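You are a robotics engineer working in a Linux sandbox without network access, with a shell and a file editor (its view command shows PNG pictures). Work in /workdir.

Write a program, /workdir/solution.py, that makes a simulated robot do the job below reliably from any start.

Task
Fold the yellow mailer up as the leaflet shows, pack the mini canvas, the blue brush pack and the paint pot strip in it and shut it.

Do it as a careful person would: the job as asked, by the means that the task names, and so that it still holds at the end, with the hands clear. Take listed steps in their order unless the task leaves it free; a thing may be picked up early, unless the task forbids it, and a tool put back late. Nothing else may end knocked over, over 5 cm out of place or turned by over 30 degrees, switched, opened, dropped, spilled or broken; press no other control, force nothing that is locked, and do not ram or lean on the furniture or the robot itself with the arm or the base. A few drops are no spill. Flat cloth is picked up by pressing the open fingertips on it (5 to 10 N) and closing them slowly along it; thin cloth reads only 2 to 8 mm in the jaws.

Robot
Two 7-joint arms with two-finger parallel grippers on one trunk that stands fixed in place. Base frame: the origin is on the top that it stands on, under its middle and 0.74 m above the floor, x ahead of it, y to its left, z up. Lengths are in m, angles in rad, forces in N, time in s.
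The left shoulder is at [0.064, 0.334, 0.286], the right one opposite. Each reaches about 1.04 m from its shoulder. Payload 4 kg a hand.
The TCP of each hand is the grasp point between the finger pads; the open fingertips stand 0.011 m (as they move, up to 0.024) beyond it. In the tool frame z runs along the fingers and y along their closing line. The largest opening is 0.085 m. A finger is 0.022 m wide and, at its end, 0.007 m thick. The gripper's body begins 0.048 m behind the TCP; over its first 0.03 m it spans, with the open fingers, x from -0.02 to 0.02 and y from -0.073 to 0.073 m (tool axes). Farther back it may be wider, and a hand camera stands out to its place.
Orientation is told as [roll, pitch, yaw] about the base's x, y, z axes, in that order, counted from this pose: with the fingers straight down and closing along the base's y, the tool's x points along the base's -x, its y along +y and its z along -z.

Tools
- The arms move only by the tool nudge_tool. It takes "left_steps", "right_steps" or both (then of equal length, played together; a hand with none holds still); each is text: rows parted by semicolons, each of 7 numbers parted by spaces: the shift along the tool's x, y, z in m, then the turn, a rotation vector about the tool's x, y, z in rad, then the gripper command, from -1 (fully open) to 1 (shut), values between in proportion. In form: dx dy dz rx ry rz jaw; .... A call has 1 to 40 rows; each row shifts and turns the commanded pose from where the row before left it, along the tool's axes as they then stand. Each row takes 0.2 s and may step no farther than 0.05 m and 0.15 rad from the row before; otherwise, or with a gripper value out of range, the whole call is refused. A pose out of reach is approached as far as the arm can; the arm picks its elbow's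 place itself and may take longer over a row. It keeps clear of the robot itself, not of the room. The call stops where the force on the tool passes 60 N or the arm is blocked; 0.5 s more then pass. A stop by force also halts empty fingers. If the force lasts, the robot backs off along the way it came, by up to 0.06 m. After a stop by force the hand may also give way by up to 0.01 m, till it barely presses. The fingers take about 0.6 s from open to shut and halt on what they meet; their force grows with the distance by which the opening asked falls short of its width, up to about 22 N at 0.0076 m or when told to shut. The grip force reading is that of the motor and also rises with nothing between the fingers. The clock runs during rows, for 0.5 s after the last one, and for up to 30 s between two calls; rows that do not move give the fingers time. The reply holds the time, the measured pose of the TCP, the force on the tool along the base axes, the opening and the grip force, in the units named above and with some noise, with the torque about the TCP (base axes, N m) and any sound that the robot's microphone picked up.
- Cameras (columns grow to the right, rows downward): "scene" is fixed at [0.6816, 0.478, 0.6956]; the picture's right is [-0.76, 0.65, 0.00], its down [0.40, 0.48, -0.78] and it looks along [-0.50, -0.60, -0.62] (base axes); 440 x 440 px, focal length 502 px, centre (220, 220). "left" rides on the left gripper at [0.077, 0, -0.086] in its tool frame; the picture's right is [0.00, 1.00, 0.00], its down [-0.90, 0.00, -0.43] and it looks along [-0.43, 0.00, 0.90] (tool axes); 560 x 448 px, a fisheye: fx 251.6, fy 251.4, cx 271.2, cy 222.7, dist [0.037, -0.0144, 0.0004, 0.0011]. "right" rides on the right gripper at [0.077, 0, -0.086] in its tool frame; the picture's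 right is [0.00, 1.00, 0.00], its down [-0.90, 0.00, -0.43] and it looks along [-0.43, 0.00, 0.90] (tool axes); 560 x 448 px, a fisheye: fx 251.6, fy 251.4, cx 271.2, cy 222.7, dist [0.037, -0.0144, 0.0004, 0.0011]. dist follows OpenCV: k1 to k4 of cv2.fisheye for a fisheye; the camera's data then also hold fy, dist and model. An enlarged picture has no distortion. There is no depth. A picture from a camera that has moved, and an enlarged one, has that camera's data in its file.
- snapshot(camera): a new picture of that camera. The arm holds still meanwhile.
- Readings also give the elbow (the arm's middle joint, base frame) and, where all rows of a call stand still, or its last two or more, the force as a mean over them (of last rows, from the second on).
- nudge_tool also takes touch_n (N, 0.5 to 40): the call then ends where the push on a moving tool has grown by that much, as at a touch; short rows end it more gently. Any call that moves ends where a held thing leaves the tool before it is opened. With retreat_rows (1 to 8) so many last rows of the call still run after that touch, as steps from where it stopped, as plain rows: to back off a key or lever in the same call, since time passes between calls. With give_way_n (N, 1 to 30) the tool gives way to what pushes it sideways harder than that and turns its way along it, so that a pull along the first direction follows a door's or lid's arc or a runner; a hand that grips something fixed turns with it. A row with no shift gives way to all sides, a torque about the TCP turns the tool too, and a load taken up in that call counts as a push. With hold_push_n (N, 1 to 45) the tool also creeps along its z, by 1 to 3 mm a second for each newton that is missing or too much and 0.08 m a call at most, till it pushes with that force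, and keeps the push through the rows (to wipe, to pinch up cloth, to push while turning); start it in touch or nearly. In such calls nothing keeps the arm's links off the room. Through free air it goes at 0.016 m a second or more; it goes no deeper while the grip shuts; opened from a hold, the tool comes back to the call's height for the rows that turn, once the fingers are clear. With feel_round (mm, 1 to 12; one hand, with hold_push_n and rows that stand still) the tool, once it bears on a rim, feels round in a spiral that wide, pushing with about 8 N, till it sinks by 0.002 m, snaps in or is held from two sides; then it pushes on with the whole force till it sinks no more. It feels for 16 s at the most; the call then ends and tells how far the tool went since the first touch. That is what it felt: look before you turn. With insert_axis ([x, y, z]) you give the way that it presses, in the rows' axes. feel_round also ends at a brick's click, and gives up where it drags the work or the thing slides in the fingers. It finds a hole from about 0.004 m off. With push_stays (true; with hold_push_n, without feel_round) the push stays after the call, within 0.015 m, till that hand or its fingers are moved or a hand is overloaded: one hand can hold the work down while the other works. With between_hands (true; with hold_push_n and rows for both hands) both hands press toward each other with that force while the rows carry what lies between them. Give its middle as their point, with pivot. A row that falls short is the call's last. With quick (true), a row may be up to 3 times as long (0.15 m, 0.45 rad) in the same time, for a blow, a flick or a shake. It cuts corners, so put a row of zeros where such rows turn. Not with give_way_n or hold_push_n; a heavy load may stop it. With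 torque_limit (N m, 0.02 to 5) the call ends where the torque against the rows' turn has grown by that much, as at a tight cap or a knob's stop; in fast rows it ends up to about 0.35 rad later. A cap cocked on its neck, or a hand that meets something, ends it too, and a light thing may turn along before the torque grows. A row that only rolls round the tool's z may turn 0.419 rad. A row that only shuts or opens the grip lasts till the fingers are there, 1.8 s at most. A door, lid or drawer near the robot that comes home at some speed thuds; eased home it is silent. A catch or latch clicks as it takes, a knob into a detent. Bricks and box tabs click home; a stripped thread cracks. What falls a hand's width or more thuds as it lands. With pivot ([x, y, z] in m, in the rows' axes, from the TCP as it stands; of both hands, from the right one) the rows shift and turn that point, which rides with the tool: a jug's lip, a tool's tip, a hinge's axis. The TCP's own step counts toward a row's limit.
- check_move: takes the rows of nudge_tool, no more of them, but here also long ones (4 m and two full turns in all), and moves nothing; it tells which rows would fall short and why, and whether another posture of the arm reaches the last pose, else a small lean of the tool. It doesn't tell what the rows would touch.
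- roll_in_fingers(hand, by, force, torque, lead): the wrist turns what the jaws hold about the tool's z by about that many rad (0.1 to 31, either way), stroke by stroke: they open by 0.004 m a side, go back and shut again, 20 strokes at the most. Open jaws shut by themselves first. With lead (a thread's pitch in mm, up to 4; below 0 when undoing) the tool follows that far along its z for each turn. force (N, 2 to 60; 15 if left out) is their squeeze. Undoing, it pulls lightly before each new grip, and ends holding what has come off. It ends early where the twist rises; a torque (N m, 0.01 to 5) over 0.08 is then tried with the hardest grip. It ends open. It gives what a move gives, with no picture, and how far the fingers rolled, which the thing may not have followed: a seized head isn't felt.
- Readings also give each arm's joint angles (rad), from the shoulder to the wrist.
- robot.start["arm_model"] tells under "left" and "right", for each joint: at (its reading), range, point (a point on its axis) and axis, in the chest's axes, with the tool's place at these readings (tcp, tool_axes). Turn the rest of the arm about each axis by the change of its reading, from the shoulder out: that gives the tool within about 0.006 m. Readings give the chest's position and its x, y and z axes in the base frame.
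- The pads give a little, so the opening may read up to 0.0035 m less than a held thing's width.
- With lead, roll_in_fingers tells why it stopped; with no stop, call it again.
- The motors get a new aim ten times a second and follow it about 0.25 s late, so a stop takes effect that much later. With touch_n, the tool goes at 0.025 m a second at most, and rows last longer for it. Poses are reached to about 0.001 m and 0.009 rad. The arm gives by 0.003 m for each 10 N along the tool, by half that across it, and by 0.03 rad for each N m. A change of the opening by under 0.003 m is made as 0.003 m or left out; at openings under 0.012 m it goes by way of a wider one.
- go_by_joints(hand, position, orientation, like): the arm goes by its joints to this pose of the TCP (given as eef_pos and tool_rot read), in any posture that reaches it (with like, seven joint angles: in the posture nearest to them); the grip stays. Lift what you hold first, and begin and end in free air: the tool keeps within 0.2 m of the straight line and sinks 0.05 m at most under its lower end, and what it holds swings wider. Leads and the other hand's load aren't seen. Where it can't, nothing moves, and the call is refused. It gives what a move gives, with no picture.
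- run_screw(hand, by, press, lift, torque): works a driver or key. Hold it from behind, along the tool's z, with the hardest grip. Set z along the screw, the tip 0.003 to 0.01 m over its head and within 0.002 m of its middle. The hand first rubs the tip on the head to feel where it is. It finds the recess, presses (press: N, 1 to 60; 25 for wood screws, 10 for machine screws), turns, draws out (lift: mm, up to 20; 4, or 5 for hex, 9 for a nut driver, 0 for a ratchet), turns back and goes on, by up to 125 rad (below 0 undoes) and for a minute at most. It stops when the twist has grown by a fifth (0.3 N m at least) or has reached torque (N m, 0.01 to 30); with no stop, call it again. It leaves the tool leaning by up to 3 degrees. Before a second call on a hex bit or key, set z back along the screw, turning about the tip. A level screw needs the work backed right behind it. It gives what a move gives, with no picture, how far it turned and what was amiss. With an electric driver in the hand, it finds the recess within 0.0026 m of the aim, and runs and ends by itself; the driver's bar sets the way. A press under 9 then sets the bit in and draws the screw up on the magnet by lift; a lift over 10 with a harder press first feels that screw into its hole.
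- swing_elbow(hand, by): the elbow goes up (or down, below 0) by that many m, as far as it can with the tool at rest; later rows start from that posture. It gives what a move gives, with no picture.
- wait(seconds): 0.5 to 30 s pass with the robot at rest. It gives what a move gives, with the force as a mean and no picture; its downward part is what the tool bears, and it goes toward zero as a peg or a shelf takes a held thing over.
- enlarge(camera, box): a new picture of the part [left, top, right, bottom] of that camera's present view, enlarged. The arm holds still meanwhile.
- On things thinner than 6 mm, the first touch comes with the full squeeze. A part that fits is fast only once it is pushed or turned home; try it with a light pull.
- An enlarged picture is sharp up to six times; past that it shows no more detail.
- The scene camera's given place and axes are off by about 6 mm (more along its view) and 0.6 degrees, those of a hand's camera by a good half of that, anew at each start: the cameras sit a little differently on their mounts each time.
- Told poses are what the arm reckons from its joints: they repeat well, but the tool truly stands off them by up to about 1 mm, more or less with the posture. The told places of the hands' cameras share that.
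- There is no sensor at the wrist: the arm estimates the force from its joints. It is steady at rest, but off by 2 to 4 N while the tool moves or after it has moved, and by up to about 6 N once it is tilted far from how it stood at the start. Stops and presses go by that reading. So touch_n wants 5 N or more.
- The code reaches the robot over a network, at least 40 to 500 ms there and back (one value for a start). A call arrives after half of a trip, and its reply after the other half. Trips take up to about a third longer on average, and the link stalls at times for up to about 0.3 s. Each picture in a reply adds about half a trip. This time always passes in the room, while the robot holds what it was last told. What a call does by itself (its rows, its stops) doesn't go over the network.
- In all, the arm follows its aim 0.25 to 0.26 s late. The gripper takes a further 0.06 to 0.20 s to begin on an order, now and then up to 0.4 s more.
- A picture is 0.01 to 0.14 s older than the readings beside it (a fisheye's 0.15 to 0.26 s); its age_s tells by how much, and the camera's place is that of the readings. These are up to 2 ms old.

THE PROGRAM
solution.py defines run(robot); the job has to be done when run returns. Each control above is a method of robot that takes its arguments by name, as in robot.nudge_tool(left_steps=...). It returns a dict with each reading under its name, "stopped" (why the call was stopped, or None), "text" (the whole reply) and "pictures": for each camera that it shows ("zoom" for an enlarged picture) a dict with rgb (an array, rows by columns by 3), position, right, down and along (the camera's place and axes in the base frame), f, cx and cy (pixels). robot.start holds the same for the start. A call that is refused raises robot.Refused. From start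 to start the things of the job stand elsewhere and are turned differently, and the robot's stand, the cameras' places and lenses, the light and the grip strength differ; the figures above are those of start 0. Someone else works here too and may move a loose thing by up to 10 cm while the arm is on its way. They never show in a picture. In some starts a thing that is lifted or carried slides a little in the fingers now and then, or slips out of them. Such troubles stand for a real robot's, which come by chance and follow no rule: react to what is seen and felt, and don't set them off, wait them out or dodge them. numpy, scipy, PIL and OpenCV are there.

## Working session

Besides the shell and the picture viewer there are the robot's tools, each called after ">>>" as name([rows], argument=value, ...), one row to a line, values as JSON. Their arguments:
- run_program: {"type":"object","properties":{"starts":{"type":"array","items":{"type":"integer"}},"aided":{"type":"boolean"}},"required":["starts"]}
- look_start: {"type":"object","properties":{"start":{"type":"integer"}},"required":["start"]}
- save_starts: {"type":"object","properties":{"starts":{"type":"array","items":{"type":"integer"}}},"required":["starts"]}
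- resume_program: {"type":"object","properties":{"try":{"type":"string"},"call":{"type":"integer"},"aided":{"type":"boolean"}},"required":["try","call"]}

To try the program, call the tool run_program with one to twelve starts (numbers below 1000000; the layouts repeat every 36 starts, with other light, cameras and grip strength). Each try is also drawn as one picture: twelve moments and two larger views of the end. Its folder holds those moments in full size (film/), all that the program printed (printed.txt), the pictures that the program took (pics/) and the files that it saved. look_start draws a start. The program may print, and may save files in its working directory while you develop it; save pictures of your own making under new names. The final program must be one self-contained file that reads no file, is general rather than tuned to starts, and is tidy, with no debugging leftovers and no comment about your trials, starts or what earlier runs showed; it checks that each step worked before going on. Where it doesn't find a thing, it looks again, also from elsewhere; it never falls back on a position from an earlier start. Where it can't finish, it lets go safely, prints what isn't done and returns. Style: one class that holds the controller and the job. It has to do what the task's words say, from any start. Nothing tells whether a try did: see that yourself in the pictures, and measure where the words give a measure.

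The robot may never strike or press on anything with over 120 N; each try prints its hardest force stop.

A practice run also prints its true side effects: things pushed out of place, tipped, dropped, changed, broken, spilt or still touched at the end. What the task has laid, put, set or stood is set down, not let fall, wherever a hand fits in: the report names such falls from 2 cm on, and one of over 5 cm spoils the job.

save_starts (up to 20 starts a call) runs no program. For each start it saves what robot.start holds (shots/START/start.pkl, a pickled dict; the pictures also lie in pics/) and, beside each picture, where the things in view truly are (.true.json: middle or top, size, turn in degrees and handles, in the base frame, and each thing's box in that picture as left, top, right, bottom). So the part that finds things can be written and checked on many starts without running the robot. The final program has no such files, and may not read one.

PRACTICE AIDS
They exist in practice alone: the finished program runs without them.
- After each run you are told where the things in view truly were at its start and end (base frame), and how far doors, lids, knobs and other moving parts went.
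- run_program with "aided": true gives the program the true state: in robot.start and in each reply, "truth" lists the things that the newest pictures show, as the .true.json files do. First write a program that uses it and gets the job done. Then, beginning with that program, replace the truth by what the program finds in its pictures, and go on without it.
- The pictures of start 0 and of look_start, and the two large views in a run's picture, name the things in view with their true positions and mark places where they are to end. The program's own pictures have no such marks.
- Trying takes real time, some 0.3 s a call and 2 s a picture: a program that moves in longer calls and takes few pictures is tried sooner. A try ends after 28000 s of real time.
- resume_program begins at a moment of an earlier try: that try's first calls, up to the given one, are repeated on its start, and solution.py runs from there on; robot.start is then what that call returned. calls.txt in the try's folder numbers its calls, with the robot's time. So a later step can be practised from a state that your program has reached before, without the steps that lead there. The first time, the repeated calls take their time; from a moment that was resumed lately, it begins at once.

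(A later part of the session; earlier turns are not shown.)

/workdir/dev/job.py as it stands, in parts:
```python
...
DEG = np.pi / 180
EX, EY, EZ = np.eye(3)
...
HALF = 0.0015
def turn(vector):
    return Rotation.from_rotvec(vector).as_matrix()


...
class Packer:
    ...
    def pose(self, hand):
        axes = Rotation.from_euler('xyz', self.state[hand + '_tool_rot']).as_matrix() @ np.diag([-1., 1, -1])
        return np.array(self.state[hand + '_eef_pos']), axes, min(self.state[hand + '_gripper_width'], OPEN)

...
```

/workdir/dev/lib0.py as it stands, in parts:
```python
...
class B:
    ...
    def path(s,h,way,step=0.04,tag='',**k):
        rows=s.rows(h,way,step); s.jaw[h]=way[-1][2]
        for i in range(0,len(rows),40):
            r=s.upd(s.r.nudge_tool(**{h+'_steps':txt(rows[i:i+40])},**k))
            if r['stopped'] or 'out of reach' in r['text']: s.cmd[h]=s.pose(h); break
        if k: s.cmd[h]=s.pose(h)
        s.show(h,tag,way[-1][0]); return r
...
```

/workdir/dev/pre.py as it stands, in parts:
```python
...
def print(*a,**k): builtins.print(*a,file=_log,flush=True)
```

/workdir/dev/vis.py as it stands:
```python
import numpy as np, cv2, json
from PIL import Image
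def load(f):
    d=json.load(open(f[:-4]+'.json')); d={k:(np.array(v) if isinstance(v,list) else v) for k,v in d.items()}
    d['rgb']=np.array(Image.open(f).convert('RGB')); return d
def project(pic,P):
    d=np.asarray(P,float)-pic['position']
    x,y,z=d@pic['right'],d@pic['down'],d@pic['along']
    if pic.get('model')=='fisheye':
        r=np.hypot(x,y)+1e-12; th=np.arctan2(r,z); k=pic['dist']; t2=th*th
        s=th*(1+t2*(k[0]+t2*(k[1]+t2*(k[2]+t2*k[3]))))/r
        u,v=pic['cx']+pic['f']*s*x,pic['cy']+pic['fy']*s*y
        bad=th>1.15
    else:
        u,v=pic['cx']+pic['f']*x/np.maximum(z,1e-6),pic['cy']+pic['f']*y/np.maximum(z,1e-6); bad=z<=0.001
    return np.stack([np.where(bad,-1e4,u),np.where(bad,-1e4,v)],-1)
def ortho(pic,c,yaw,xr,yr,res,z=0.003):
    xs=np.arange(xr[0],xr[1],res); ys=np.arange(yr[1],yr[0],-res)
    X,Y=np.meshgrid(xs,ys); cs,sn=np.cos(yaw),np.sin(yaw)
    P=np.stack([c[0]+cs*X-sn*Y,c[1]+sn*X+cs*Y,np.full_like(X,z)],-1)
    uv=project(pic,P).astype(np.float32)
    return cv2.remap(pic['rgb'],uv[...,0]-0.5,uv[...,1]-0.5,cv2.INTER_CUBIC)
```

View /tmp/m.png

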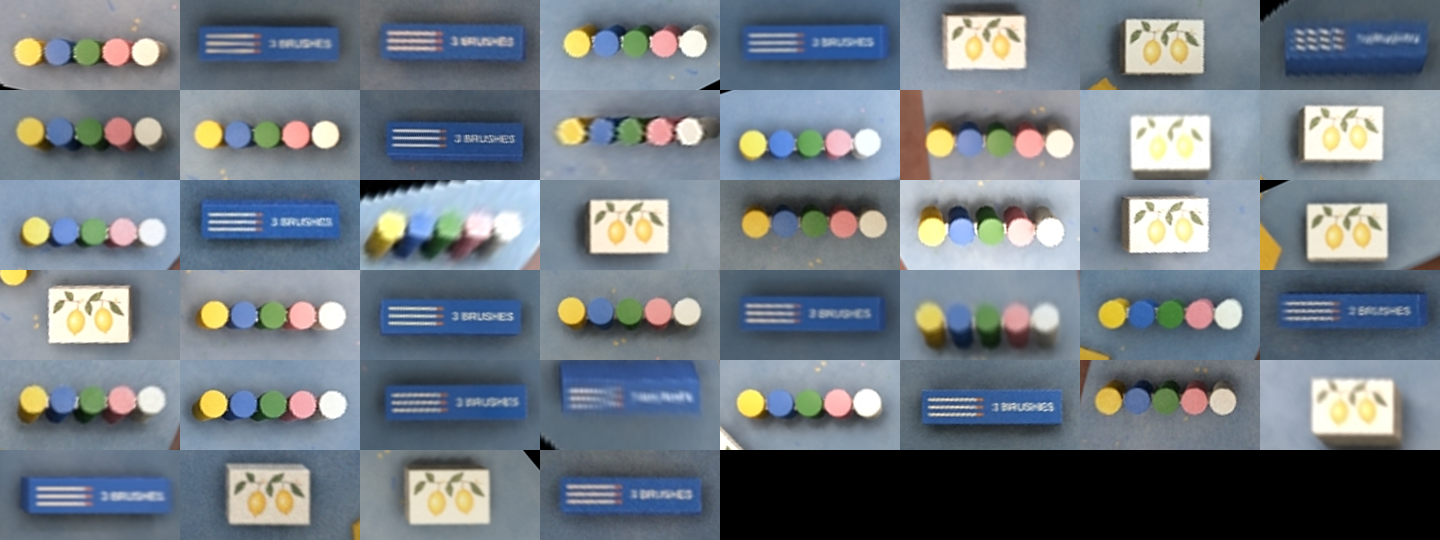

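```bash
cd /workdir; cat > /tmp/a.py <<'E'
import sys,pickle,json,glob; sys.path.insert(0,'dev')
from vis import *
np.set_printoptions(precision=2,suppress=True,linewidth=200)
rows=[]
for i in range(36):
    s=pickle.load(open(f'shots/{i}/start.pkl','rb'))
    for c in ('left','right','scene'):
        p=s['pictures'][c]; rgb=p['rgb'].astype(np.float32)+4
        w=np.log(rgb[...,0]/rgb[...,2]); w=cv2.blur(w,(5,5)); g=cv2.blur(np.log(rgb[...,1]**2/rgb[...,0]/rgb[...,2]),(5,5))
        o=ortho(dict(p,rgb=np.dstack([w,g,rgb[...,1]])),(0,0),0,(0.22,0.36),(-0.4,0.42),0.004,0).reshape(-1,3)
        t=o[(o[:,2]>55)&(o[:,0]<0.15)&(o[:,0]>-0.7)]; y=o[(o[:,0]>0.7)&(o[:,2]>60)]
        if len(t)>600 and len(y)>300: rows.append(np.r_[i,np.percentile(t[:,0],[10,50,90]),np.median(t[:,1]),np.median(t[:,2]),np.percentile(y[:,0],[10,50,90]),np.median(y[:,1])])
rows=np.array(rows); print(len(rows)); print(np.percentile(rows,[0,10,50,90,100],axis=0)); print(rows[np.argsort(rows[:,2])[-5:]])
E
python /tmp/a.py; ls runs/00[5-9]*/pics runs/01[0-2]*/pics | grep -e left.png -e right.png -e : | tr '\n' ' '
```

```text
98
[[  0.    -0.52  -0.41  -0.29  -0.04  97.31   0.96   1.14   1.2    0.78]
 [  3.    -0.33  -0.25  -0.16  -0.01 118.48   1.09   1.27   1.34   0.82]
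 [ 17.5   -0.25  -0.18  -0.08   0.02 147.68   1.21   1.36   1.43   0.86]
 [ 32.    -0.17  -0.1    0.08   0.05 169.18   1.31   1.44   1.51   0.91]
 [ 35.    -0.07   0.09   0.13   0.09 208.77   1.39   1.52   1.6    0.96]]
[[ 19.    -0.1   -0.05   0.    -0.02 169.63   1.25   1.42   1.48   0.83]
 [  0.    -0.07  -0.03   0.    -0.03 159.85   1.39   1.52   1.6    0.82]
 [  1.    -0.11  -0.     0.04  -0.03 164.02   1.35   1.51   1.59   0.82]
 [ 21.    -0.28   0.08   0.13   0.05 107.45   1.22   1.34   1.41   0.9 ]
 [ 12.    -0.19   0.09   0.13   0.05 104.85   0.97   1.33   1.4    0.87]]
runs/005_start5/pics: 000_left.png 000_right.png 002_left.png 017_left.png 020_left.png 024_left.png 027_left.png 031_left.png runs/006_start7/pics: 000_left.png 000_right.png 018_right.png runs/007_start7/pics: 000_left.png 000_right.png 015_right.png 019_right.png 024_right.png 028_right.png runs/008_start5/pics: 000_left.png 000_right.png runs/009_start5/pics: 000_left.png 000_right.png runs/010_start5/pics: 000_left.png 000_right.png 007_left.png 012_left.png 017_left.png 021_left.png runs/011_start25/pics: 000_left.png 000_right.png 013_right.png 019_right.png 023_right.png 027_right.png 031_right.png runs/012_start25/pics: 000_left.png 000_right.png 010_right.png 
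```

```bash
cd /workdir; cat > dev/see.py <<'E'
import cv2
import numpy as np
from scipy.optimize import least_squares
from scipy.spatial.transform import Rotation
from job import turn, tilted, DEG, EX, EY, EZ, HALF


def blank():
    """The panels, each with its parent, a point of its crease, the way it points and its rim (from mm)."""
    def whole(half):
        return half + [(-x, y) for x, y in half[::-1]]

    ear = [(99.8, 67), (158.9, 67), (158.9, 122), (133, 137), (99.8, 137)]
    panels = {
        'floor': (None, (0, 0), (0, 0), whole([(103.4, -64), (103.4, 64)])),
        'front': ('floor', (0, -64), (0, -1), whole([(0, -127.5), (8, -130.5), (11, -138.5), (99.8, -138.5), (99.8, -64)])),
        'back': ('floor', (0, 64), (0, 1), whole([(99.8, 64), (99.8, 138.9)])),
        'lid': ('back', (0, 138.9), (0, 1), whole([(92, 138.9), (92, 263.6)])),
        'tuck': ('lid', (0, 263.6), (0, 1), whole([(87, 263.6), (87, 312), (81, 326), (67, 332)]))}
    for side in (1, -1):
        for name, parent, crease, rim in (
                ('front ear', 'front', 99.8, [(x, -y) for x, y in ear]),
                ('back ear', 'back', 99.8, ear),
                ('outer', 'floor', 103.4, [(103.4, -65.5), (178.3, -65.5), (178.3, 65.5), (103.4, 65.5)]),
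                ('top', ('outer', side), 178.3, [(178.3, -65.5), (185.1, -65.5), (185.1, 65.5), (178.3, 65.5)]),
                ('inner', ('top', side), 185.1, [(185.1, -61.5), (258, -58), (258, 58), (185.1, 61.5)]),
                ('wing', 'lid', 92, [(92, 143), (112, 147), (131, 158), (147, 173), (160, 190), (160, 235), (92, 257)])):
            panels[name, side] = (parent, (side * crease, 0), (side, 0), [(side * x, y) for x, y in rim])
    for name, (parent, crease, out, rim) in panels.items():
        rim = np.array([(x, y, 0) for x, y in rim]) / 1000
        rim = np.vstack([np.linspace(a, b, int(np.linalg.norm(b - a) / 0.007) + 1, endpoint=False)
                         for a, b in zip(rim, np.roll(rim, -1, 0)) if np.any(a != b)])
        panels[name] = (parent, np.array([*crease, 0]) / 1000, np.cross([*out, 0], EZ), rim)
    return panels


PANELS = blank()


def rims(place, angles, eye):
    """The rim of each panel, on the face that is turned to the eye."""
    frames, result = {None: (turn(EZ * place[2]), np.array([*place[:2], HALF]))}, []
    for name, (parent, crease, axis, rim) in PANELS.items():
        axes, origin = frames[parent]
        fold = turn(axis * angles[name] * DEG)
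        axes, origin = frames[name] = axes @ fold, origin + axes @ (crease - fold @ crease)
        result.append(origin + (rim + EZ * np.copysign(HALF, (eye - origin) @ axes[:, 2])) @ axes.T)
    return result


def project(picture, points, mount):
    """Where these points show in the picture; mount is the camera's shift and turn from its told pose."""
    axes = np.column_stack([picture['right'], picture['down'], picture['along']])
    seen = ((points - picture['position']) @ axes - mount[:3]) @ turn(mount[3:])
    off = np.hypot(seen[..., 0], seen[..., 1]) + 1e-9
    angle = np.arctan2(off, seen[..., 2])
    if 'dist' in picture:
        radius = angle * np.polyval([*picture['dist'][::-1], 1], np.minimum(angle, 1.4) ** 2)
    else:
        radius = np.tan(np.minimum(angle, 1.4))
    focal = [picture['f'], picture.get('fy', picture['f'])]
    return seen[..., :2] * (radius / off)[..., None] * focal + [picture['cx'] - 0.5, picture['cy'] - 0.5]


def sample(image, pixels):
    return cv2.remap(image, pixels.astype(np.float32), None, cv2.INTER_LINEAR)


def classify(picture):
    """Adds to a picture how yellow each pixel is, and which show card and which the blue table."""
    rgb = cv2.GaussianBlur(np.asarray(picture['rgb'], np.float32), (0, 0), 0.8) + 4
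    red, green, blue = np.log(rgb).transpose(2, 0, 1)
    warmth, tint = red - blue, 2 * green - red - blue
    card = (warmth > 0.6) & (tint > 0.45)
    table = (warmth < 0.12) & (abs(tint) < 0.2) & (rgb[..., 2] > 60)
    return dict(picture, tone=rgb @ np.float32([0.5, 0.5, -1]), card=np.float32(card), table=np.float32(table))


def silhouette(picture, outlines):
    mask = np.zeros(picture['tone'].shape, np.uint8)
    for outline in outlines:
        cv2.fillPoly(mask, [np.int32(np.round(outline * 8))], 1, shift=3)
    return np.float32(mask)


def card_edges(picture, outlines, reach):
    """Seeks the edge of card against table across the expected silhouette: which points, their normals, the edge."""
    points = np.vstack(outlines)
    normals = np.vstack([np.roll(o, 1, 0) - np.roll(o, -1, 0) for o in outlines])[:, ::-1] * [1, -1]
    normals /= np.linalg.norm(normals, axis=1, keepdims=True) + 1e-9
    covered = sample(silhouette(picture, outlines), points[:, None] + normals[:, None] * np.array([-6, -2.5, 2.5, 6])[:, None]).round()
    outer = (covered[:, 0] == covered[:, 1]) & (covered[:, 2] == covered[:, 3]) & (covered[:, 1] != covered[:, 2])
    normals *= (covered[:, 1] - covered[:, 2])[:, None]
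    steps = np.arange(-reach - 3, reach + 4)
    lines = points[:, None] + normals[:, None] * steps[:, None]
    tone, card = sample(picture['tone'], lines), sample(picture['card'], lines)
    table = sample(cv2.dilate(picture['table'], np.ones((5, 5))), lines)
    drop = -np.gradient(tone, axis=1)
    fits = (card[:, :-6] > 0.9) & (card[:, 6:] < 0.1) & (table[:, 6:] > 0.9) & (drop[:, 3:-3] >= np.maximum(drop[:, 2:-4], drop[:, 4:-2]))
    score = fits * drop[:, 3:-3] / (1 + abs(steps[3:-3]) / reach)
    found = np.flatnonzero(outer & (score.max(1) > 6))
    best = score[found].argmax(1) + 3
    a, b, c = (drop[found, best + k] for k in (-1, 0, 1))
    offset = steps[best] + (c - a) / (2 * (2 * b - a - c) + 1e-6)
    return found, normals[found], points[found] + normals[found] * offset[:, None]


def fit(pictures, place, angles, slack, mounts, calibrate=False, reaches=(16, 8, 4)):
    """Moves the model till its silhouette lies on the edges in the pictures."""
    cameras = list(mounts) if calibrate else []
    scale = np.r_[0.03, 0.03, 0.15, list(slack.values()), np.tile([0.004] * 3 + [0.007] * 3, len(cameras))]

    def model(change):
        change = change * scale
        folds, shifts = np.split(change[3:], [len(slack)])
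        return (place + change[:3], {**angles, **{name: angles[name] + by for name, by in zip(slack, folds)}},
                {**mounts, **{name: mounts[name] + by for name, by in zip(cameras, shifts.reshape(-1, 6))}})

    def outlines(change, picture):
        place, angles, mounts = model(change)
        parts = rims(place, angles, picture['position'])
        return np.split(project(picture, np.vstack(parts), mounts[picture['camera']]), np.cumsum([len(p) for p in parts[:-1]]))

    def misses(change):
        return np.concatenate([np.sum((np.vstack(outlines(change, picture))[found] - edge) * normals, 1) * weight
                               for picture, (found, normals, edge), weight in zip(pictures, edges, weights)])

    def residuals(change):
        miss = misses(change)
        return np.r_[miss / np.sqrt(1 + (miss / (0.25 * reach)) ** 2) / 2, change]

    change = np.zeros(len(scale))
    for reach in reaches:
        edges = [card_edges(picture, outlines(change, picture), reach) for picture in pictures]
        weights = [1 for picture in pictures]
        change = least_squares(residuals, change, max_nfev=8, diff_step=None, x_scale='jac').x
    return (*model(change), misses(change), edges)
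E
cat > /tmp/a.py <<'E'
import sys,pickle,json,glob,time; sys.path.insert(0,'dev')
from see import *
import vis
from PIL import Image
np.set_printoptions(precision=2,suppress=True,linewidth=200)
flat={n:0. for n in PANELS}
acc={}
for i in range(36):
    s=pickle.load(open(f'shots/{i}/start.pkl','rb'))
    T={t['name']:t for f in glob.glob(f'shots/{i}/pics/*.true.json') for t in json.load(open(f))['things']}
    m=T['yellow mailer']; pl=np.r_[m['centre'][:2],m['yaw']*DEG]
    pics=[classify(dict(s['pictures'][c],camera=c)) for c in ('left','right','scene')]
    t=time.time()
    p,a,mo,miss,ed=fit(pics,pl,flat,{},{c:np.zeros(6) for c in ('left','right','scene')},True)
    if i<8: print(i,(p-pl)*[1000,1000,57.3],[len(e[0]) for e in ed],np.median(abs(miss)),round(time.time()-t,1))
    k=0
    for pic,(f,n,e) in zip(pics,ed):
        P=np.vstack(rims(p,a,pic['position'])); L=np.vstack([v[3] for v in PANELS.values()])
        # local outward offset in mm
        uv=project(pic,P,mo[pic['camera']]); R=turn(EZ*p[2])
        J=np.stack([project(pic,P+R[:,j]*0.001,mo[pic['camera']])-uv for j in (0,1)],-1)
        for q,nn,ee in zip(f,n,e):
            g=nn@J[q]; d=(ee-uv[q])@nn/np.linalg.norm(g)
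            if np.linalg.norm(g)>0.35: acc.setdefault(q,[]).append(np.r_[d,g/np.linalg.norm(g)])
pickle.dump(acc,open('/tmp/acc.pkl','wb'))
im=np.full((1000,1120,3),255,np.uint8)
def px(p): return (int(560+p[0]*2000),int(690-p[1]*2000))
for v in PANELS.values(): cv2.polylines(im,[np.array([px(p) for p in v[3]])],True,(180,180,180))
for q,v in acc.items():
    if len(v)>=4:
        d=np.median(v,0); cv2.line(im,px(L[q]),px(L[q][:2]+d[0]*d[1:]*0.01),(255,0,0),2)
Image.fromarray(im).save('/tmp/m.png')
E
python /tmp/a.py
```

```text
0 [0.21 0.6  0.46] [124, 150, 243] 0.261333718316595 1.2
1 [ 0.44 -1.04  0.28] [67, 104, 202] 0.25142918399137215 1.1
2 [ 1.81 -5.18  0.11] [92, 72, 224] 0.17637952096861992 1.0
3 [-2.8  -0.35 -0.04] [87, 142, 184] 0.22155511694863383 1.1
4 [-1.56 -2.15  0.1 ] [102, 220, 202] 0.25578367218590886 1.0
5 [ 1.83  1.53 -0.14] [190, 235, 201] 0.32153297372412304 1.0
6 [-3.94 -1.61  0.08] [116, 212, 181] 0.2474920936208178 1.2
7 [-2.27 -4.57  0.04] [114, 155, 211] 0.21923184466669093 1.2
```

View /tmp/m.png

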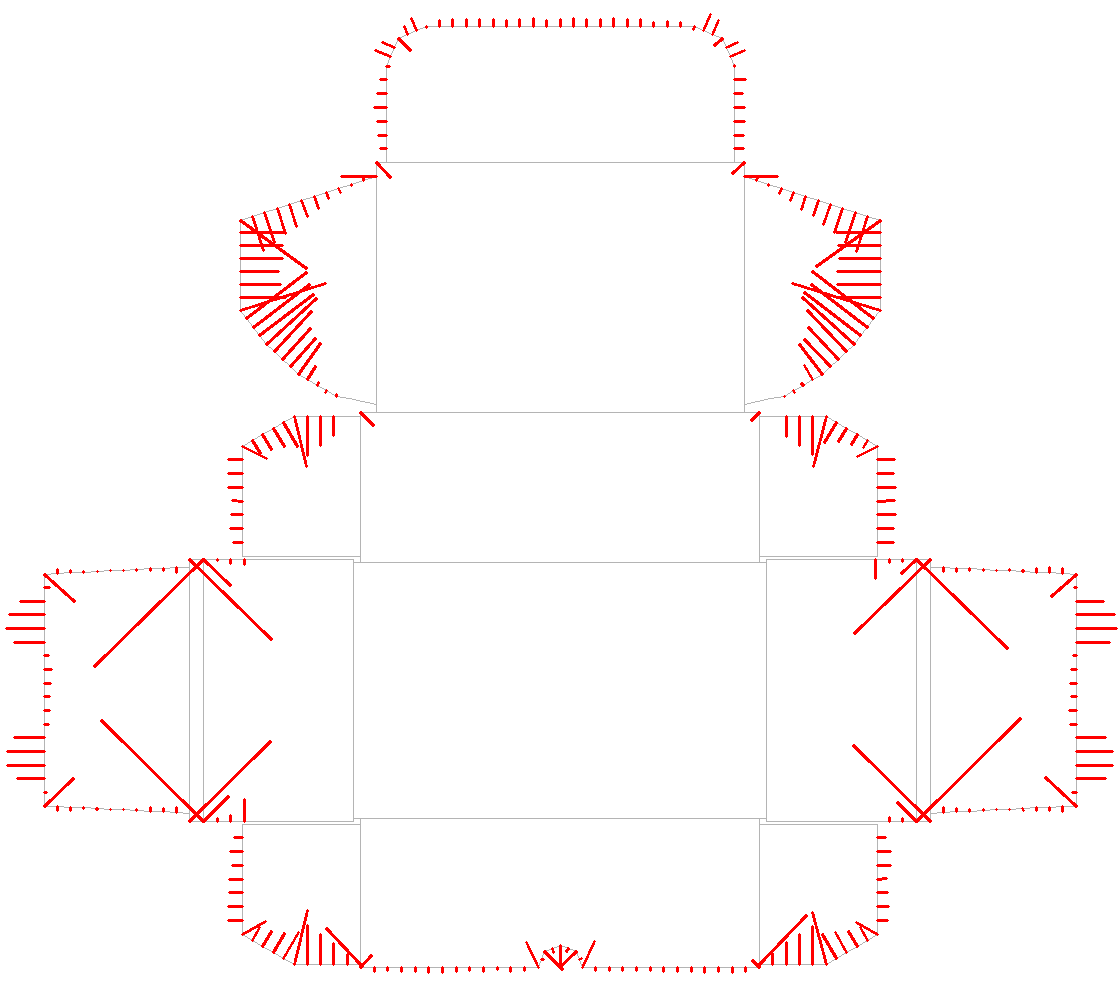

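```bash
cd /workdir; python - <<'E'
s=open('dev/see.py').read()
s=s.replace("ear = [(99.8, 67), (158.9, 67), (158.9, 122), (133, 137), (99.8, 137)]","ear = [(99.8, 67), (159.4, 67), (159.4, 120.5), (133, 135), (99.8, 137)]")
s=s.replace("[(92, 143), (112, 147), (131, 158), (147, 173), (160, 190), (160, 235), (92, 257)]","[(92, 143), (112, 147), (130, 159), (144.5, 175), (158, 195), (158, 234), (92, 257)]")
s=s.replace("""np.vstack([np.linspace(a, b, int(np.linalg.norm(b - a) / 0.007) + 1, endpoint=False)
                         for a, b in zip(rim, np.roll(rim, -1, 0)) if np.any(a != b)])""","""np.vstack([np.linspace(a, b, int(np.linalg.norm(b - a) / 0.007) + 2)
                         for a, b in zip(rim, np.roll(rim, -1, 0)) if np.any(a != b)])""")
s=s.replace("""    normals = np.vstack([np.roll(o, 1, 0) - np.roll(o, -1, 0) for o in outlines])[:, ::-1] * [1, -1]
    normals /= np.linalg.norm(normals, axis=1, keepdims=True) + 1e-9
""","""    before, after = (np.vstack([np.roll(o, k, 0) for o in outlines]) - points for k in (1, -1))
    normals = (before - after)[:, ::-1] * [1, -1]
    normals /= np.linalg.norm(normals, axis=1, keepdims=True) + 1e-9
""")
s=s.replace("    normals *= (cov","    outer &= np.sum(before * after, 1) < -1\n    normals *= (cov")
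s=s.replace("[(185.1, -61.5), (258, -58), (258, 58), (185.1, 61.5)]","[(185.1, -61.5), (258, -58), (260, -34), (258, -15), (258, 15), (260, 34), (258, 58), (185.1, 61.5)]")
open('dev/see.py','w').write(s)
E
python /tmp/a.py >/dev/null; python - <<'E'
from PIL import Image
Image.open('/tmp/m.png').crop((540,0,1120,1000)).resize((406,700)).save('/tmp/m.png')
E
```

```text
(no output)
```

View /tmp/m.png

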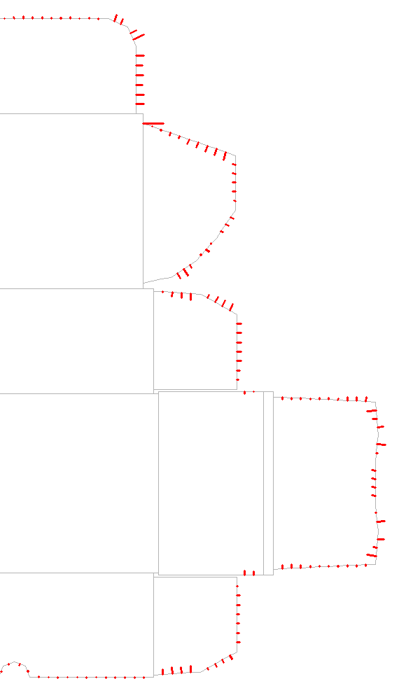

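```bash
cd /workdir; cat >> dev/see.py <<'E'


ITEMS = {'mini canvas': (0.080, 0.054, 0.016), 'blue brush pack': (0.140, 0.034, 0.016), 'paint pot strip': (0.143, 0.027, 0.018)}
TABLE = (105, 120, 138)


def pattern(name, x, y):
    """The colours of an item lying on the table, at these places of its own frame (mm)."""
    rgb = np.zeros((*x.shape, 3), np.float32) + np.float32(TABLE)
    length, width, _ = np.array(ITEMS[name]) * 500
    top = (abs(x) < length) & (abs(y) < width)
    if name == 'mini canvas':
        rgb[top] = 235, 230, 215
        rgb[np.hypot(abs(x) - 14, y + 5) < 10] = 235, 205, 105
    elif name == 'blue brush pack':
        rgb[top] = 50, 90, 165
        rgb[(abs(x + 37) < 26) & (abs(y) < 9) | (abs(x - 33) < 30) & (abs(y) < 4)] = 110, 135, 185
    else:
        for k, colour in enumerate(((235, 210, 75), (85, 120, 190), (100, 155, 90), (230, 145, 150), (230, 225, 215))):
            rgb[np.hypot(x - 29 * (k - 2), y) < width] = colour
    return rgb, (abs(x) < length + 9) & (abs(y) < width + 9)


def grid(centre, half, step):
    x, y = (np.arange(-(h // step), h // step + 1) * step for h in np.broadcast_to(half, 2))
    return np.stack(np.meshgrid(centre[0] + x, centre[1] + y, indexing='ij'), -1)


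def from_above(picture, layer, cells, height, mount):
    points = np.concatenate([cells, np.full((*cells.shape[:2], 1), height)], -1)
    return sample(picture[layer], project(picture, points, mount))


def match(name, view, cells, yaws):
    """The best likeness of an item in a view from above, and its place."""
    step, best = cells[1, 0, 0] - cells[0, 0, 0], (0, None)
    own = grid((0, 0), ITEMS[name][0] / 2 + 0.012, step)
    for yaw in yaws:
        rgb, mask = pattern(name, *(own @ turn(EZ * yaw)[:2, :2] * 1000).transpose(2, 0, 1))
        score = cv2.matchTemplate(view, cv2.GaussianBlur(rgb, (0, 0), 0.7), cv2.TM_CCOEFF_NORMED, mask=np.float32(mask))
        score[~(abs(score) <= 1)] = 0
        row, column = np.unravel_index(score.argmax(), score.shape)
        if score[row, column] > best[0]:
            best = score[row, column], np.r_[cells[row + len(own) // 2, column + len(own) // 2], yaw]
    return best


def find(name, picture, mount, centre, half, base=0.0):
    height = base + ITEMS[name][2]
    cells = grid(centre, np.add(half, 0.085), 0.005)
    score, place = match(name, from_above(picture, 'colour', cells, height, mount), cells, np.arange(0, 360, 10) * DEG)
    if score < 0.4:
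        return 0, place
    cells = grid(place, ITEMS[name][0] / 2 + 0.02, 0.001)
    return match(name, from_above(picture, 'colour', cells, height, mount), cells, place[2] + np.arange(-7, 8) * DEG)
E
sed -i 's/return dict(picture, tone=/return dict(picture, colour=rgb, tone=/' dev/see.py
cat > /tmp/a.py <<'E'
import sys,pickle,json,glob,time; sys.path.insert(0,'dev')
from see import *
np.set_printoptions(precision=2,suppress=True,linewidth=200)
res={n:[[],[]] for n in ITEMS}; t0=time.time(); k=0
for i in range(0,36):
    s=pickle.load(open(f'shots/{i}/start.pkl','rb'))
    T={t['name']:t for f in glob.glob(f'shots/{i}/pics/*.true.json') for t in json.load(open(f))['things']}
    for c in ('left','right'):
        p=classify(dict(s['pictures'][c],camera=c))
        for n in ITEMS:
            sc,pl=find(n,p,np.zeros(6),(0.3,p['position'][1]),(0.2,0.4)); k+=1
            if sc==0: continue
            e=np.r_[(pl[:2]-T[n]['centre'][:2])*1000,(pl[2]/DEG-T[n]['yaw']+90)%180-90]
            if np.hypot(*e[:2])<20: res[n][0].append(np.r_[sc,e])
            else: res[n][1].append(sc)
print((time.time()-t0)/k)
for n,(a,b) in res.items():
    a=np.array(a); print(n,np.sort(a[:,0]),'err',np.abs(a[:,1:]).max(0),'\n false',np.sort(b)[-8:])
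E
python /tmp/a.py
```

```text
0.8728602627913157
mini canvas [0.6  0.6  0.66 0.82 0.82 0.84 0.84 0.84 0.84 0.85 0.85 0.85 0.86 0.86 0.86 0.86 0.86 0.88 0.89] err [18.  14.3 83. ] 
 false [0.56 0.57 0.58 0.58 0.59 0.6  0.62 0.67]
blue brush pack [0.48 0.49 0.49 0.52 0.53 0.54 0.54 0.55 0.56 0.56 0.57 0.58 0.6 ] err [5.  9.6 1. ] 
 false [0.39 0.39 0.39 0.4  0.4  0.41 0.41 0.45]
paint pot strip [0.54 0.57 0.73 0.74 0.76 0.78 0.8  0.8  0.8  0.8  0.8  0.81 0.82 0.84 0.85 0.86 0.86 0.93] err [14.   7.9  8. ] 
 false [0.51 0.52 0.52 0.52 0.54 0.54 0.54 0.55]
```

```bash
cd /workdir; python - <<'E'
s=open('dev/see.py').read()
s=s.replace('''def classify(picture):''','''def hues(rgb):
    """Warmth, green tint and brightness, on a scale on which the light only adds a constant."""
    return np.log(rgb) @ np.float32([[1, -0.6, 0], [0, 1.2, 0.8], [-1, -0.6, 0]])


def classify(picture):''')
s=s.replace('''    red, green, blue = np.log(rgb).transpose(2, 0, 1)
    warmth, tint = red - blue, 2 * green - red - blue
    card = (warmth > 0.6) & (tint > 0.45)
    table = (warmth < 0.12) & (abs(tint) < 0.2) & (rgb[..., 2] > 60)
    return dict(picture, colour=rgb,''','''    warmth, tint, _ = hues(rgb).transpose(2, 0, 1)
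    card = (warmth > 0.6) & (tint > 0.27)
    table = (abs(warmth + 0.2) < 0.35) & (abs(tint) < 0.12) & (rgb[..., 2] > 60)
    table &= warmth < np.percentile(np.r_[warmth[table], 0], 25) + 0.22
    return dict(picture, colour=rgb,''')
s=s.replace("cv2.matchTemplate(view, cv2.GaussianBlur(rgb, (0, 0), 0.7),","cv2.matchTemplate(view, soft(rgb),")
s=s.replace("""    own = grid((0, 0), ITEMS""","""    def soft(rgb):
        return hues(cv2.GaussianBlur(rgb + 4, (0, 0), 0.0025 / step))

    view = soft(view)
    own = grid((0, 0), ITEMS""")
s=s.replace("ITEMS[name][0] / 2 + 0.02, 0.001)","ITEMS[name][0] / 2 + 0.022, 0.0015)").replace("np.arange(-7, 8) * DEG","np.arange(-9, 10, 1.5) * DEG")
open('dev/see.py','w').write(s)
E
python /tmp/a.py
```

```text
0.6546161461759497
mini canvas [0.81 0.81 0.82 0.82 0.83 0.84 0.84 0.85 0.88 0.88 0.88 0.9  0.9  0.93 0.93 0.93] err [7.5 4.5 3. ] 
 false [0.61 0.61 0.61 0.61 0.62 0.62 0.62 0.63]
blue brush pack [0.57 0.61 0.64 0.65 0.66 0.66 0.69 0.69 0.7  0.7  0.71 0.71 0.73 0.75] err [7.5 8.6 2. ] 
 false [0.56 0.56 0.57 0.57 0.58 0.59 0.59 0.6 ]
paint pot strip [0.61 0.7  0.72 0.75 0.82 0.83 0.83 0.85 0.85 0.86 0.88 0.88 0.9  0.91 0.92 0.92 0.96] err [9.  8.5 3.5] 
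 false [0.54 0.54 0.55 0.55 0.57 0.57 0.62 0.7 ]
```

```bash
cd /workdir; cat > /tmp/b.py <<'E'
import sys,pickle,json,glob,time; sys.path.insert(0,'dev')
from see import *
from PIL import Image
acc={n:[] for n in ITEMS}
for i in range(0,36):
    s=pickle.load(open(f'shots/{i}/start.pkl','rb'))
    T={t['name']:t for f in glob.glob(f'shots/{i}/pics/*.true.json') for t in json.load(open(f))['things']}
    for c in ('left','right'):
        p=classify(dict(s['pictures'][c],camera=c))
        for n in ITEMS:
            d=np.array(T[n]['centre'])-p['position']
            if d@p['along']/np.linalg.norm(d)<0.75: continue
            sc,pl=find(n,p,np.zeros(6),T[n]['centre'][:2],0.02)
            if sc<0.6: continue
            own=grid((0,0),(0.09,0.045),0.001); cells=pl[:2]+own@turn(EZ*pl[2])[:2,:2].T
            acc[n].append(from_above(p,'colour',cells,ITEMS[n][2],np.zeros(6)))
rows=[]
for n,a in acc.items():
    m=np.median(a,0); t,_=pattern(n,*(own*1000).transpose(2,0,1)); print(n,len(a),m[3,3].round(),m[90,58].round(),m[50,45].round(),m[120,45].round(),m[90,66].round(),[m[90+29*k,45].round() for k in range(-2,3)])
    rows.append(np.vstack([m.transpose(1,0,2)[::-1],t.transpose(1,0,2)[::-1]]))
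Image.fromarray(np.hstack(rows).clip(0,255).astype(np.uint8)).resize((1086,364)).save('/tmp/m.png')
E
python /tmp/b.py
```

```text
mini canvas 3 [124. 143. 159.] [172. 165. 137.] [219. 219. 203.] [191. 190. 177.] [245. 237. 226.] [array([118., 141., 161.], dtype=float32), array([258., 246., 238.], dtype=float32), array([215., 212., 198.], dtype=float32), array([184., 185., 171.], dtype=float32), array([129., 150., 174.], dtype=float32)]
blue brush pack 6 [ 96. 117. 130.] [ 52.  87. 144.] [145. 149. 162.] [128. 144. 170.] [64. 78. 88.] [array([151., 158., 166.], dtype=float32), array([137., 145., 168.], dtype=float32), array([ 84., 110., 153.], dtype=float32), array([117., 135., 162.], dtype=float32), array([128., 152., 182.], dtype=float32)]
paint pot strip 8 [147. 156. 148.] [ 95. 122. 101.] [103. 132. 184.] [242. 168. 162.] [109. 119. 131.] [array([246., 224.,  91.], dtype=float32), array([105., 137., 189.], dtype=float32), array([117., 157.,  90.], dtype=float32), array([241., 168., 162.], dtype=float32), array([242., 246., 229.], dtype=float32)]
```

View /tmp/m.png

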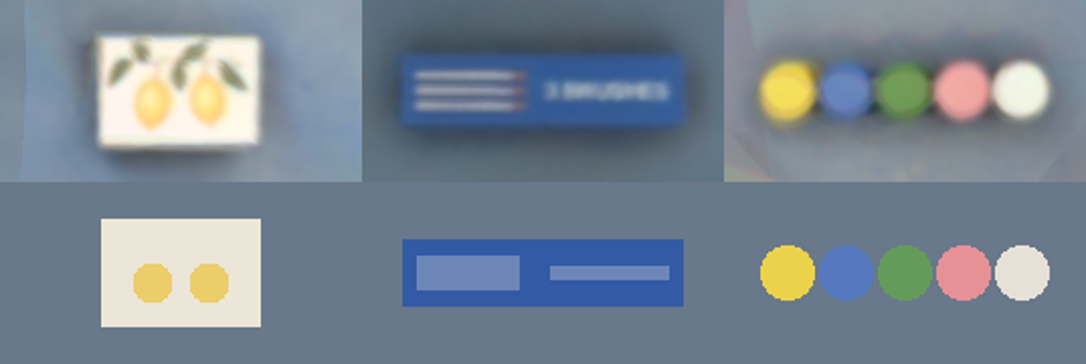

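```bash
cd /workdir; python - <<'E'
s=open('dev/see.py').read()
s=s.replace("TABLE = (105, 120, 138)","TABLE = (80, 92, 106)")
s=s.replace("rgb[np.hypot(abs(x) - 14, y + 5) < 10] = 235, 205, 105","rgb[np.hypot(abs(x) - 14, (y + 4) / 1.3) < 9] = 235, 205, 105\n        rgb[np.hypot(np.minimum(abs(x - 2), abs(abs(x + 1) - 27)), (y - 12) / 1.6) < 4.5] = 115, 120, 85")
s=s.replace("rgb[top] = 50, 90, 165","rgb[top] = 50, 88, 145").replace("(abs(x + 37) < 26) & (abs(y) < 9) | (abs(x - 33) < 30) & (abs(y) < 4)] = 110, 135, 185","(abs(x + 36) < 27) & (abs(y) < 10) | (abs(x - 32) < 31) & (abs(y) < 5)] = 115, 128, 160")
s=s.replace("((235, 210, 75), (85, 120, 190), (100, 155, 90), (230, 145, 150), (230, 225, 215))","((230, 205, 80), (92, 122, 178), (105, 145, 82), (225, 152, 148), (228, 228, 215))")
open('dev/see.py','w').write(s)
E
python /tmp/a.py; python - <<'E'
import pickle
s=pickle.load(open('/workdir/shots/14/start.pkl','rb')); print(s['arm_model']['left']['range'],s['arm_model']['right']['range']); print([k for k in s])
import numpy as np
for i in range(36):
    s=pickle.load(open(f'/workdir/shots/{i}/start.pkl','rb')); o=[]
    for h,sd in (('left',1),('right',-1)):
        p=s[h+'_eef_pos']; b=np.degrees(np.arctan2(p[1]-sd*0.334,p[0]-0.064)); o+= [int((180-b+180)%360-180),int(np.degrees(s[h+'_joint angles'][6]))]
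    print(i,o,end='; ')
E
```

```text
0.6835724998403478
mini canvas [0.83 0.85 0.85 0.86 0.87 0.88 0.88 0.89 0.9  0.9  0.91 0.91 0.93 0.93 0.95 0.95] err [7.5 5.7 2.5] 
 false [0.59 0.6  0.6  0.6  0.61 0.61 0.61 0.61]
blue brush pack [0.6  0.66 0.77 0.8  0.8  0.83 0.84 0.85 0.85 0.85 0.85 0.86 0.87 0.87 0.87 0.88 0.89 0.92] err [8.5 8.6 1. ] 
 false [0.46 0.5  0.51 0.56 0.61 0.64 0.65 0.66]
paint pot strip [0.61 0.69 0.74 0.76 0.82 0.83 0.84 0.85 0.85 0.86 0.86 0.88 0.89 0.9  0.92 0.92 0.94] err [9.  8.5 3. ] 
 false [0.54 0.55 0.55 0.56 0.56 0.56 0.6  0.69]
[[-3.05433, 3.05433], [-2.19911, 2.19911], [-3.05433, 3.05433], [0.03491, 2.53073], [-3.05433, 3.05433], [-2.04204, 2.04204], [-3.05433, 3.05433]] [[-3.05433, 3.05433], [-2.19911, 2.19911], [-3.05433, 3.05433], [0.03491, 2.53073], [-3.05433, 3.05433], [-2.04204, 2.04204], [-3.05433, 3.05433]]
['stopped', 'text', 't', 'left_eef_pos', 'left_tool_rot', 'left_contact_force', 'left_wrist_torque', 'left_gripper_width', 'left_grip_force', 'left_joint angles', 'left_elbow', 'right_eef_pos', 'right_tool_rot', 'right_contact_force', 'right_wrist_torque', 'right_gripper_width', 'right_grip_force', 'right_joint angles', 'right_elbow', 'chest position', 'chest axes', 'pictures', 'arm_model']
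0 [-139, 140, -144, -138]; 1 [-142, 133, -175, 139]; 2 [-143, 139, -151, -138]; 3 [-144, 139, -172, 139]; 4 [147, -136, 131, 132]; 5 [154, -147, 129, 131]; 6 [140, -132, 128, 128]; 7 [-142, 144, -159, -152]; 8 [-145, 141, -154, -142]; 9 [-133, 132, -169, -150]; 10 [-139, 137, -156, -141]; 11 [-132, 136, -144, -134]; 12 [-147, 140, -152, -138]; 13 [144, -135, 131, 132]; 14 [-152, 138, 157, 145]; 15 [149, -138, 133, 134]; 16 [-132, 130, -153, -146]; 17 [-178, 142, 149, 141]; 18 [-133, 137, -146, -136]; 19 [-128, 122, -145, -136]; 20 [-139, 136, -162, -150]; 21 [148, -145, 131, 132]; 22 [-142, 143, -145, -134]; 23 [-147, 140, -156, -140]; 24 [-144, 137, 175, 135]; 25 [-141, 138, -147, -136]; 26 [-153, 140, 156, 144]; 27 [157, -139, 129, 131]; 28 [-129, 123, -147, -138]; 29 [-150, 135, 170, 137]; 30 [-137, 139, -157, -150]; 31 [-131, 129, -146, -137]; 32 [-128, 127, -140, -132]; 33 [-130, 121, -143, -136]; 34 [-144, 137, -170, 137]; 35 [-144, 138, -151, -140]; 
```

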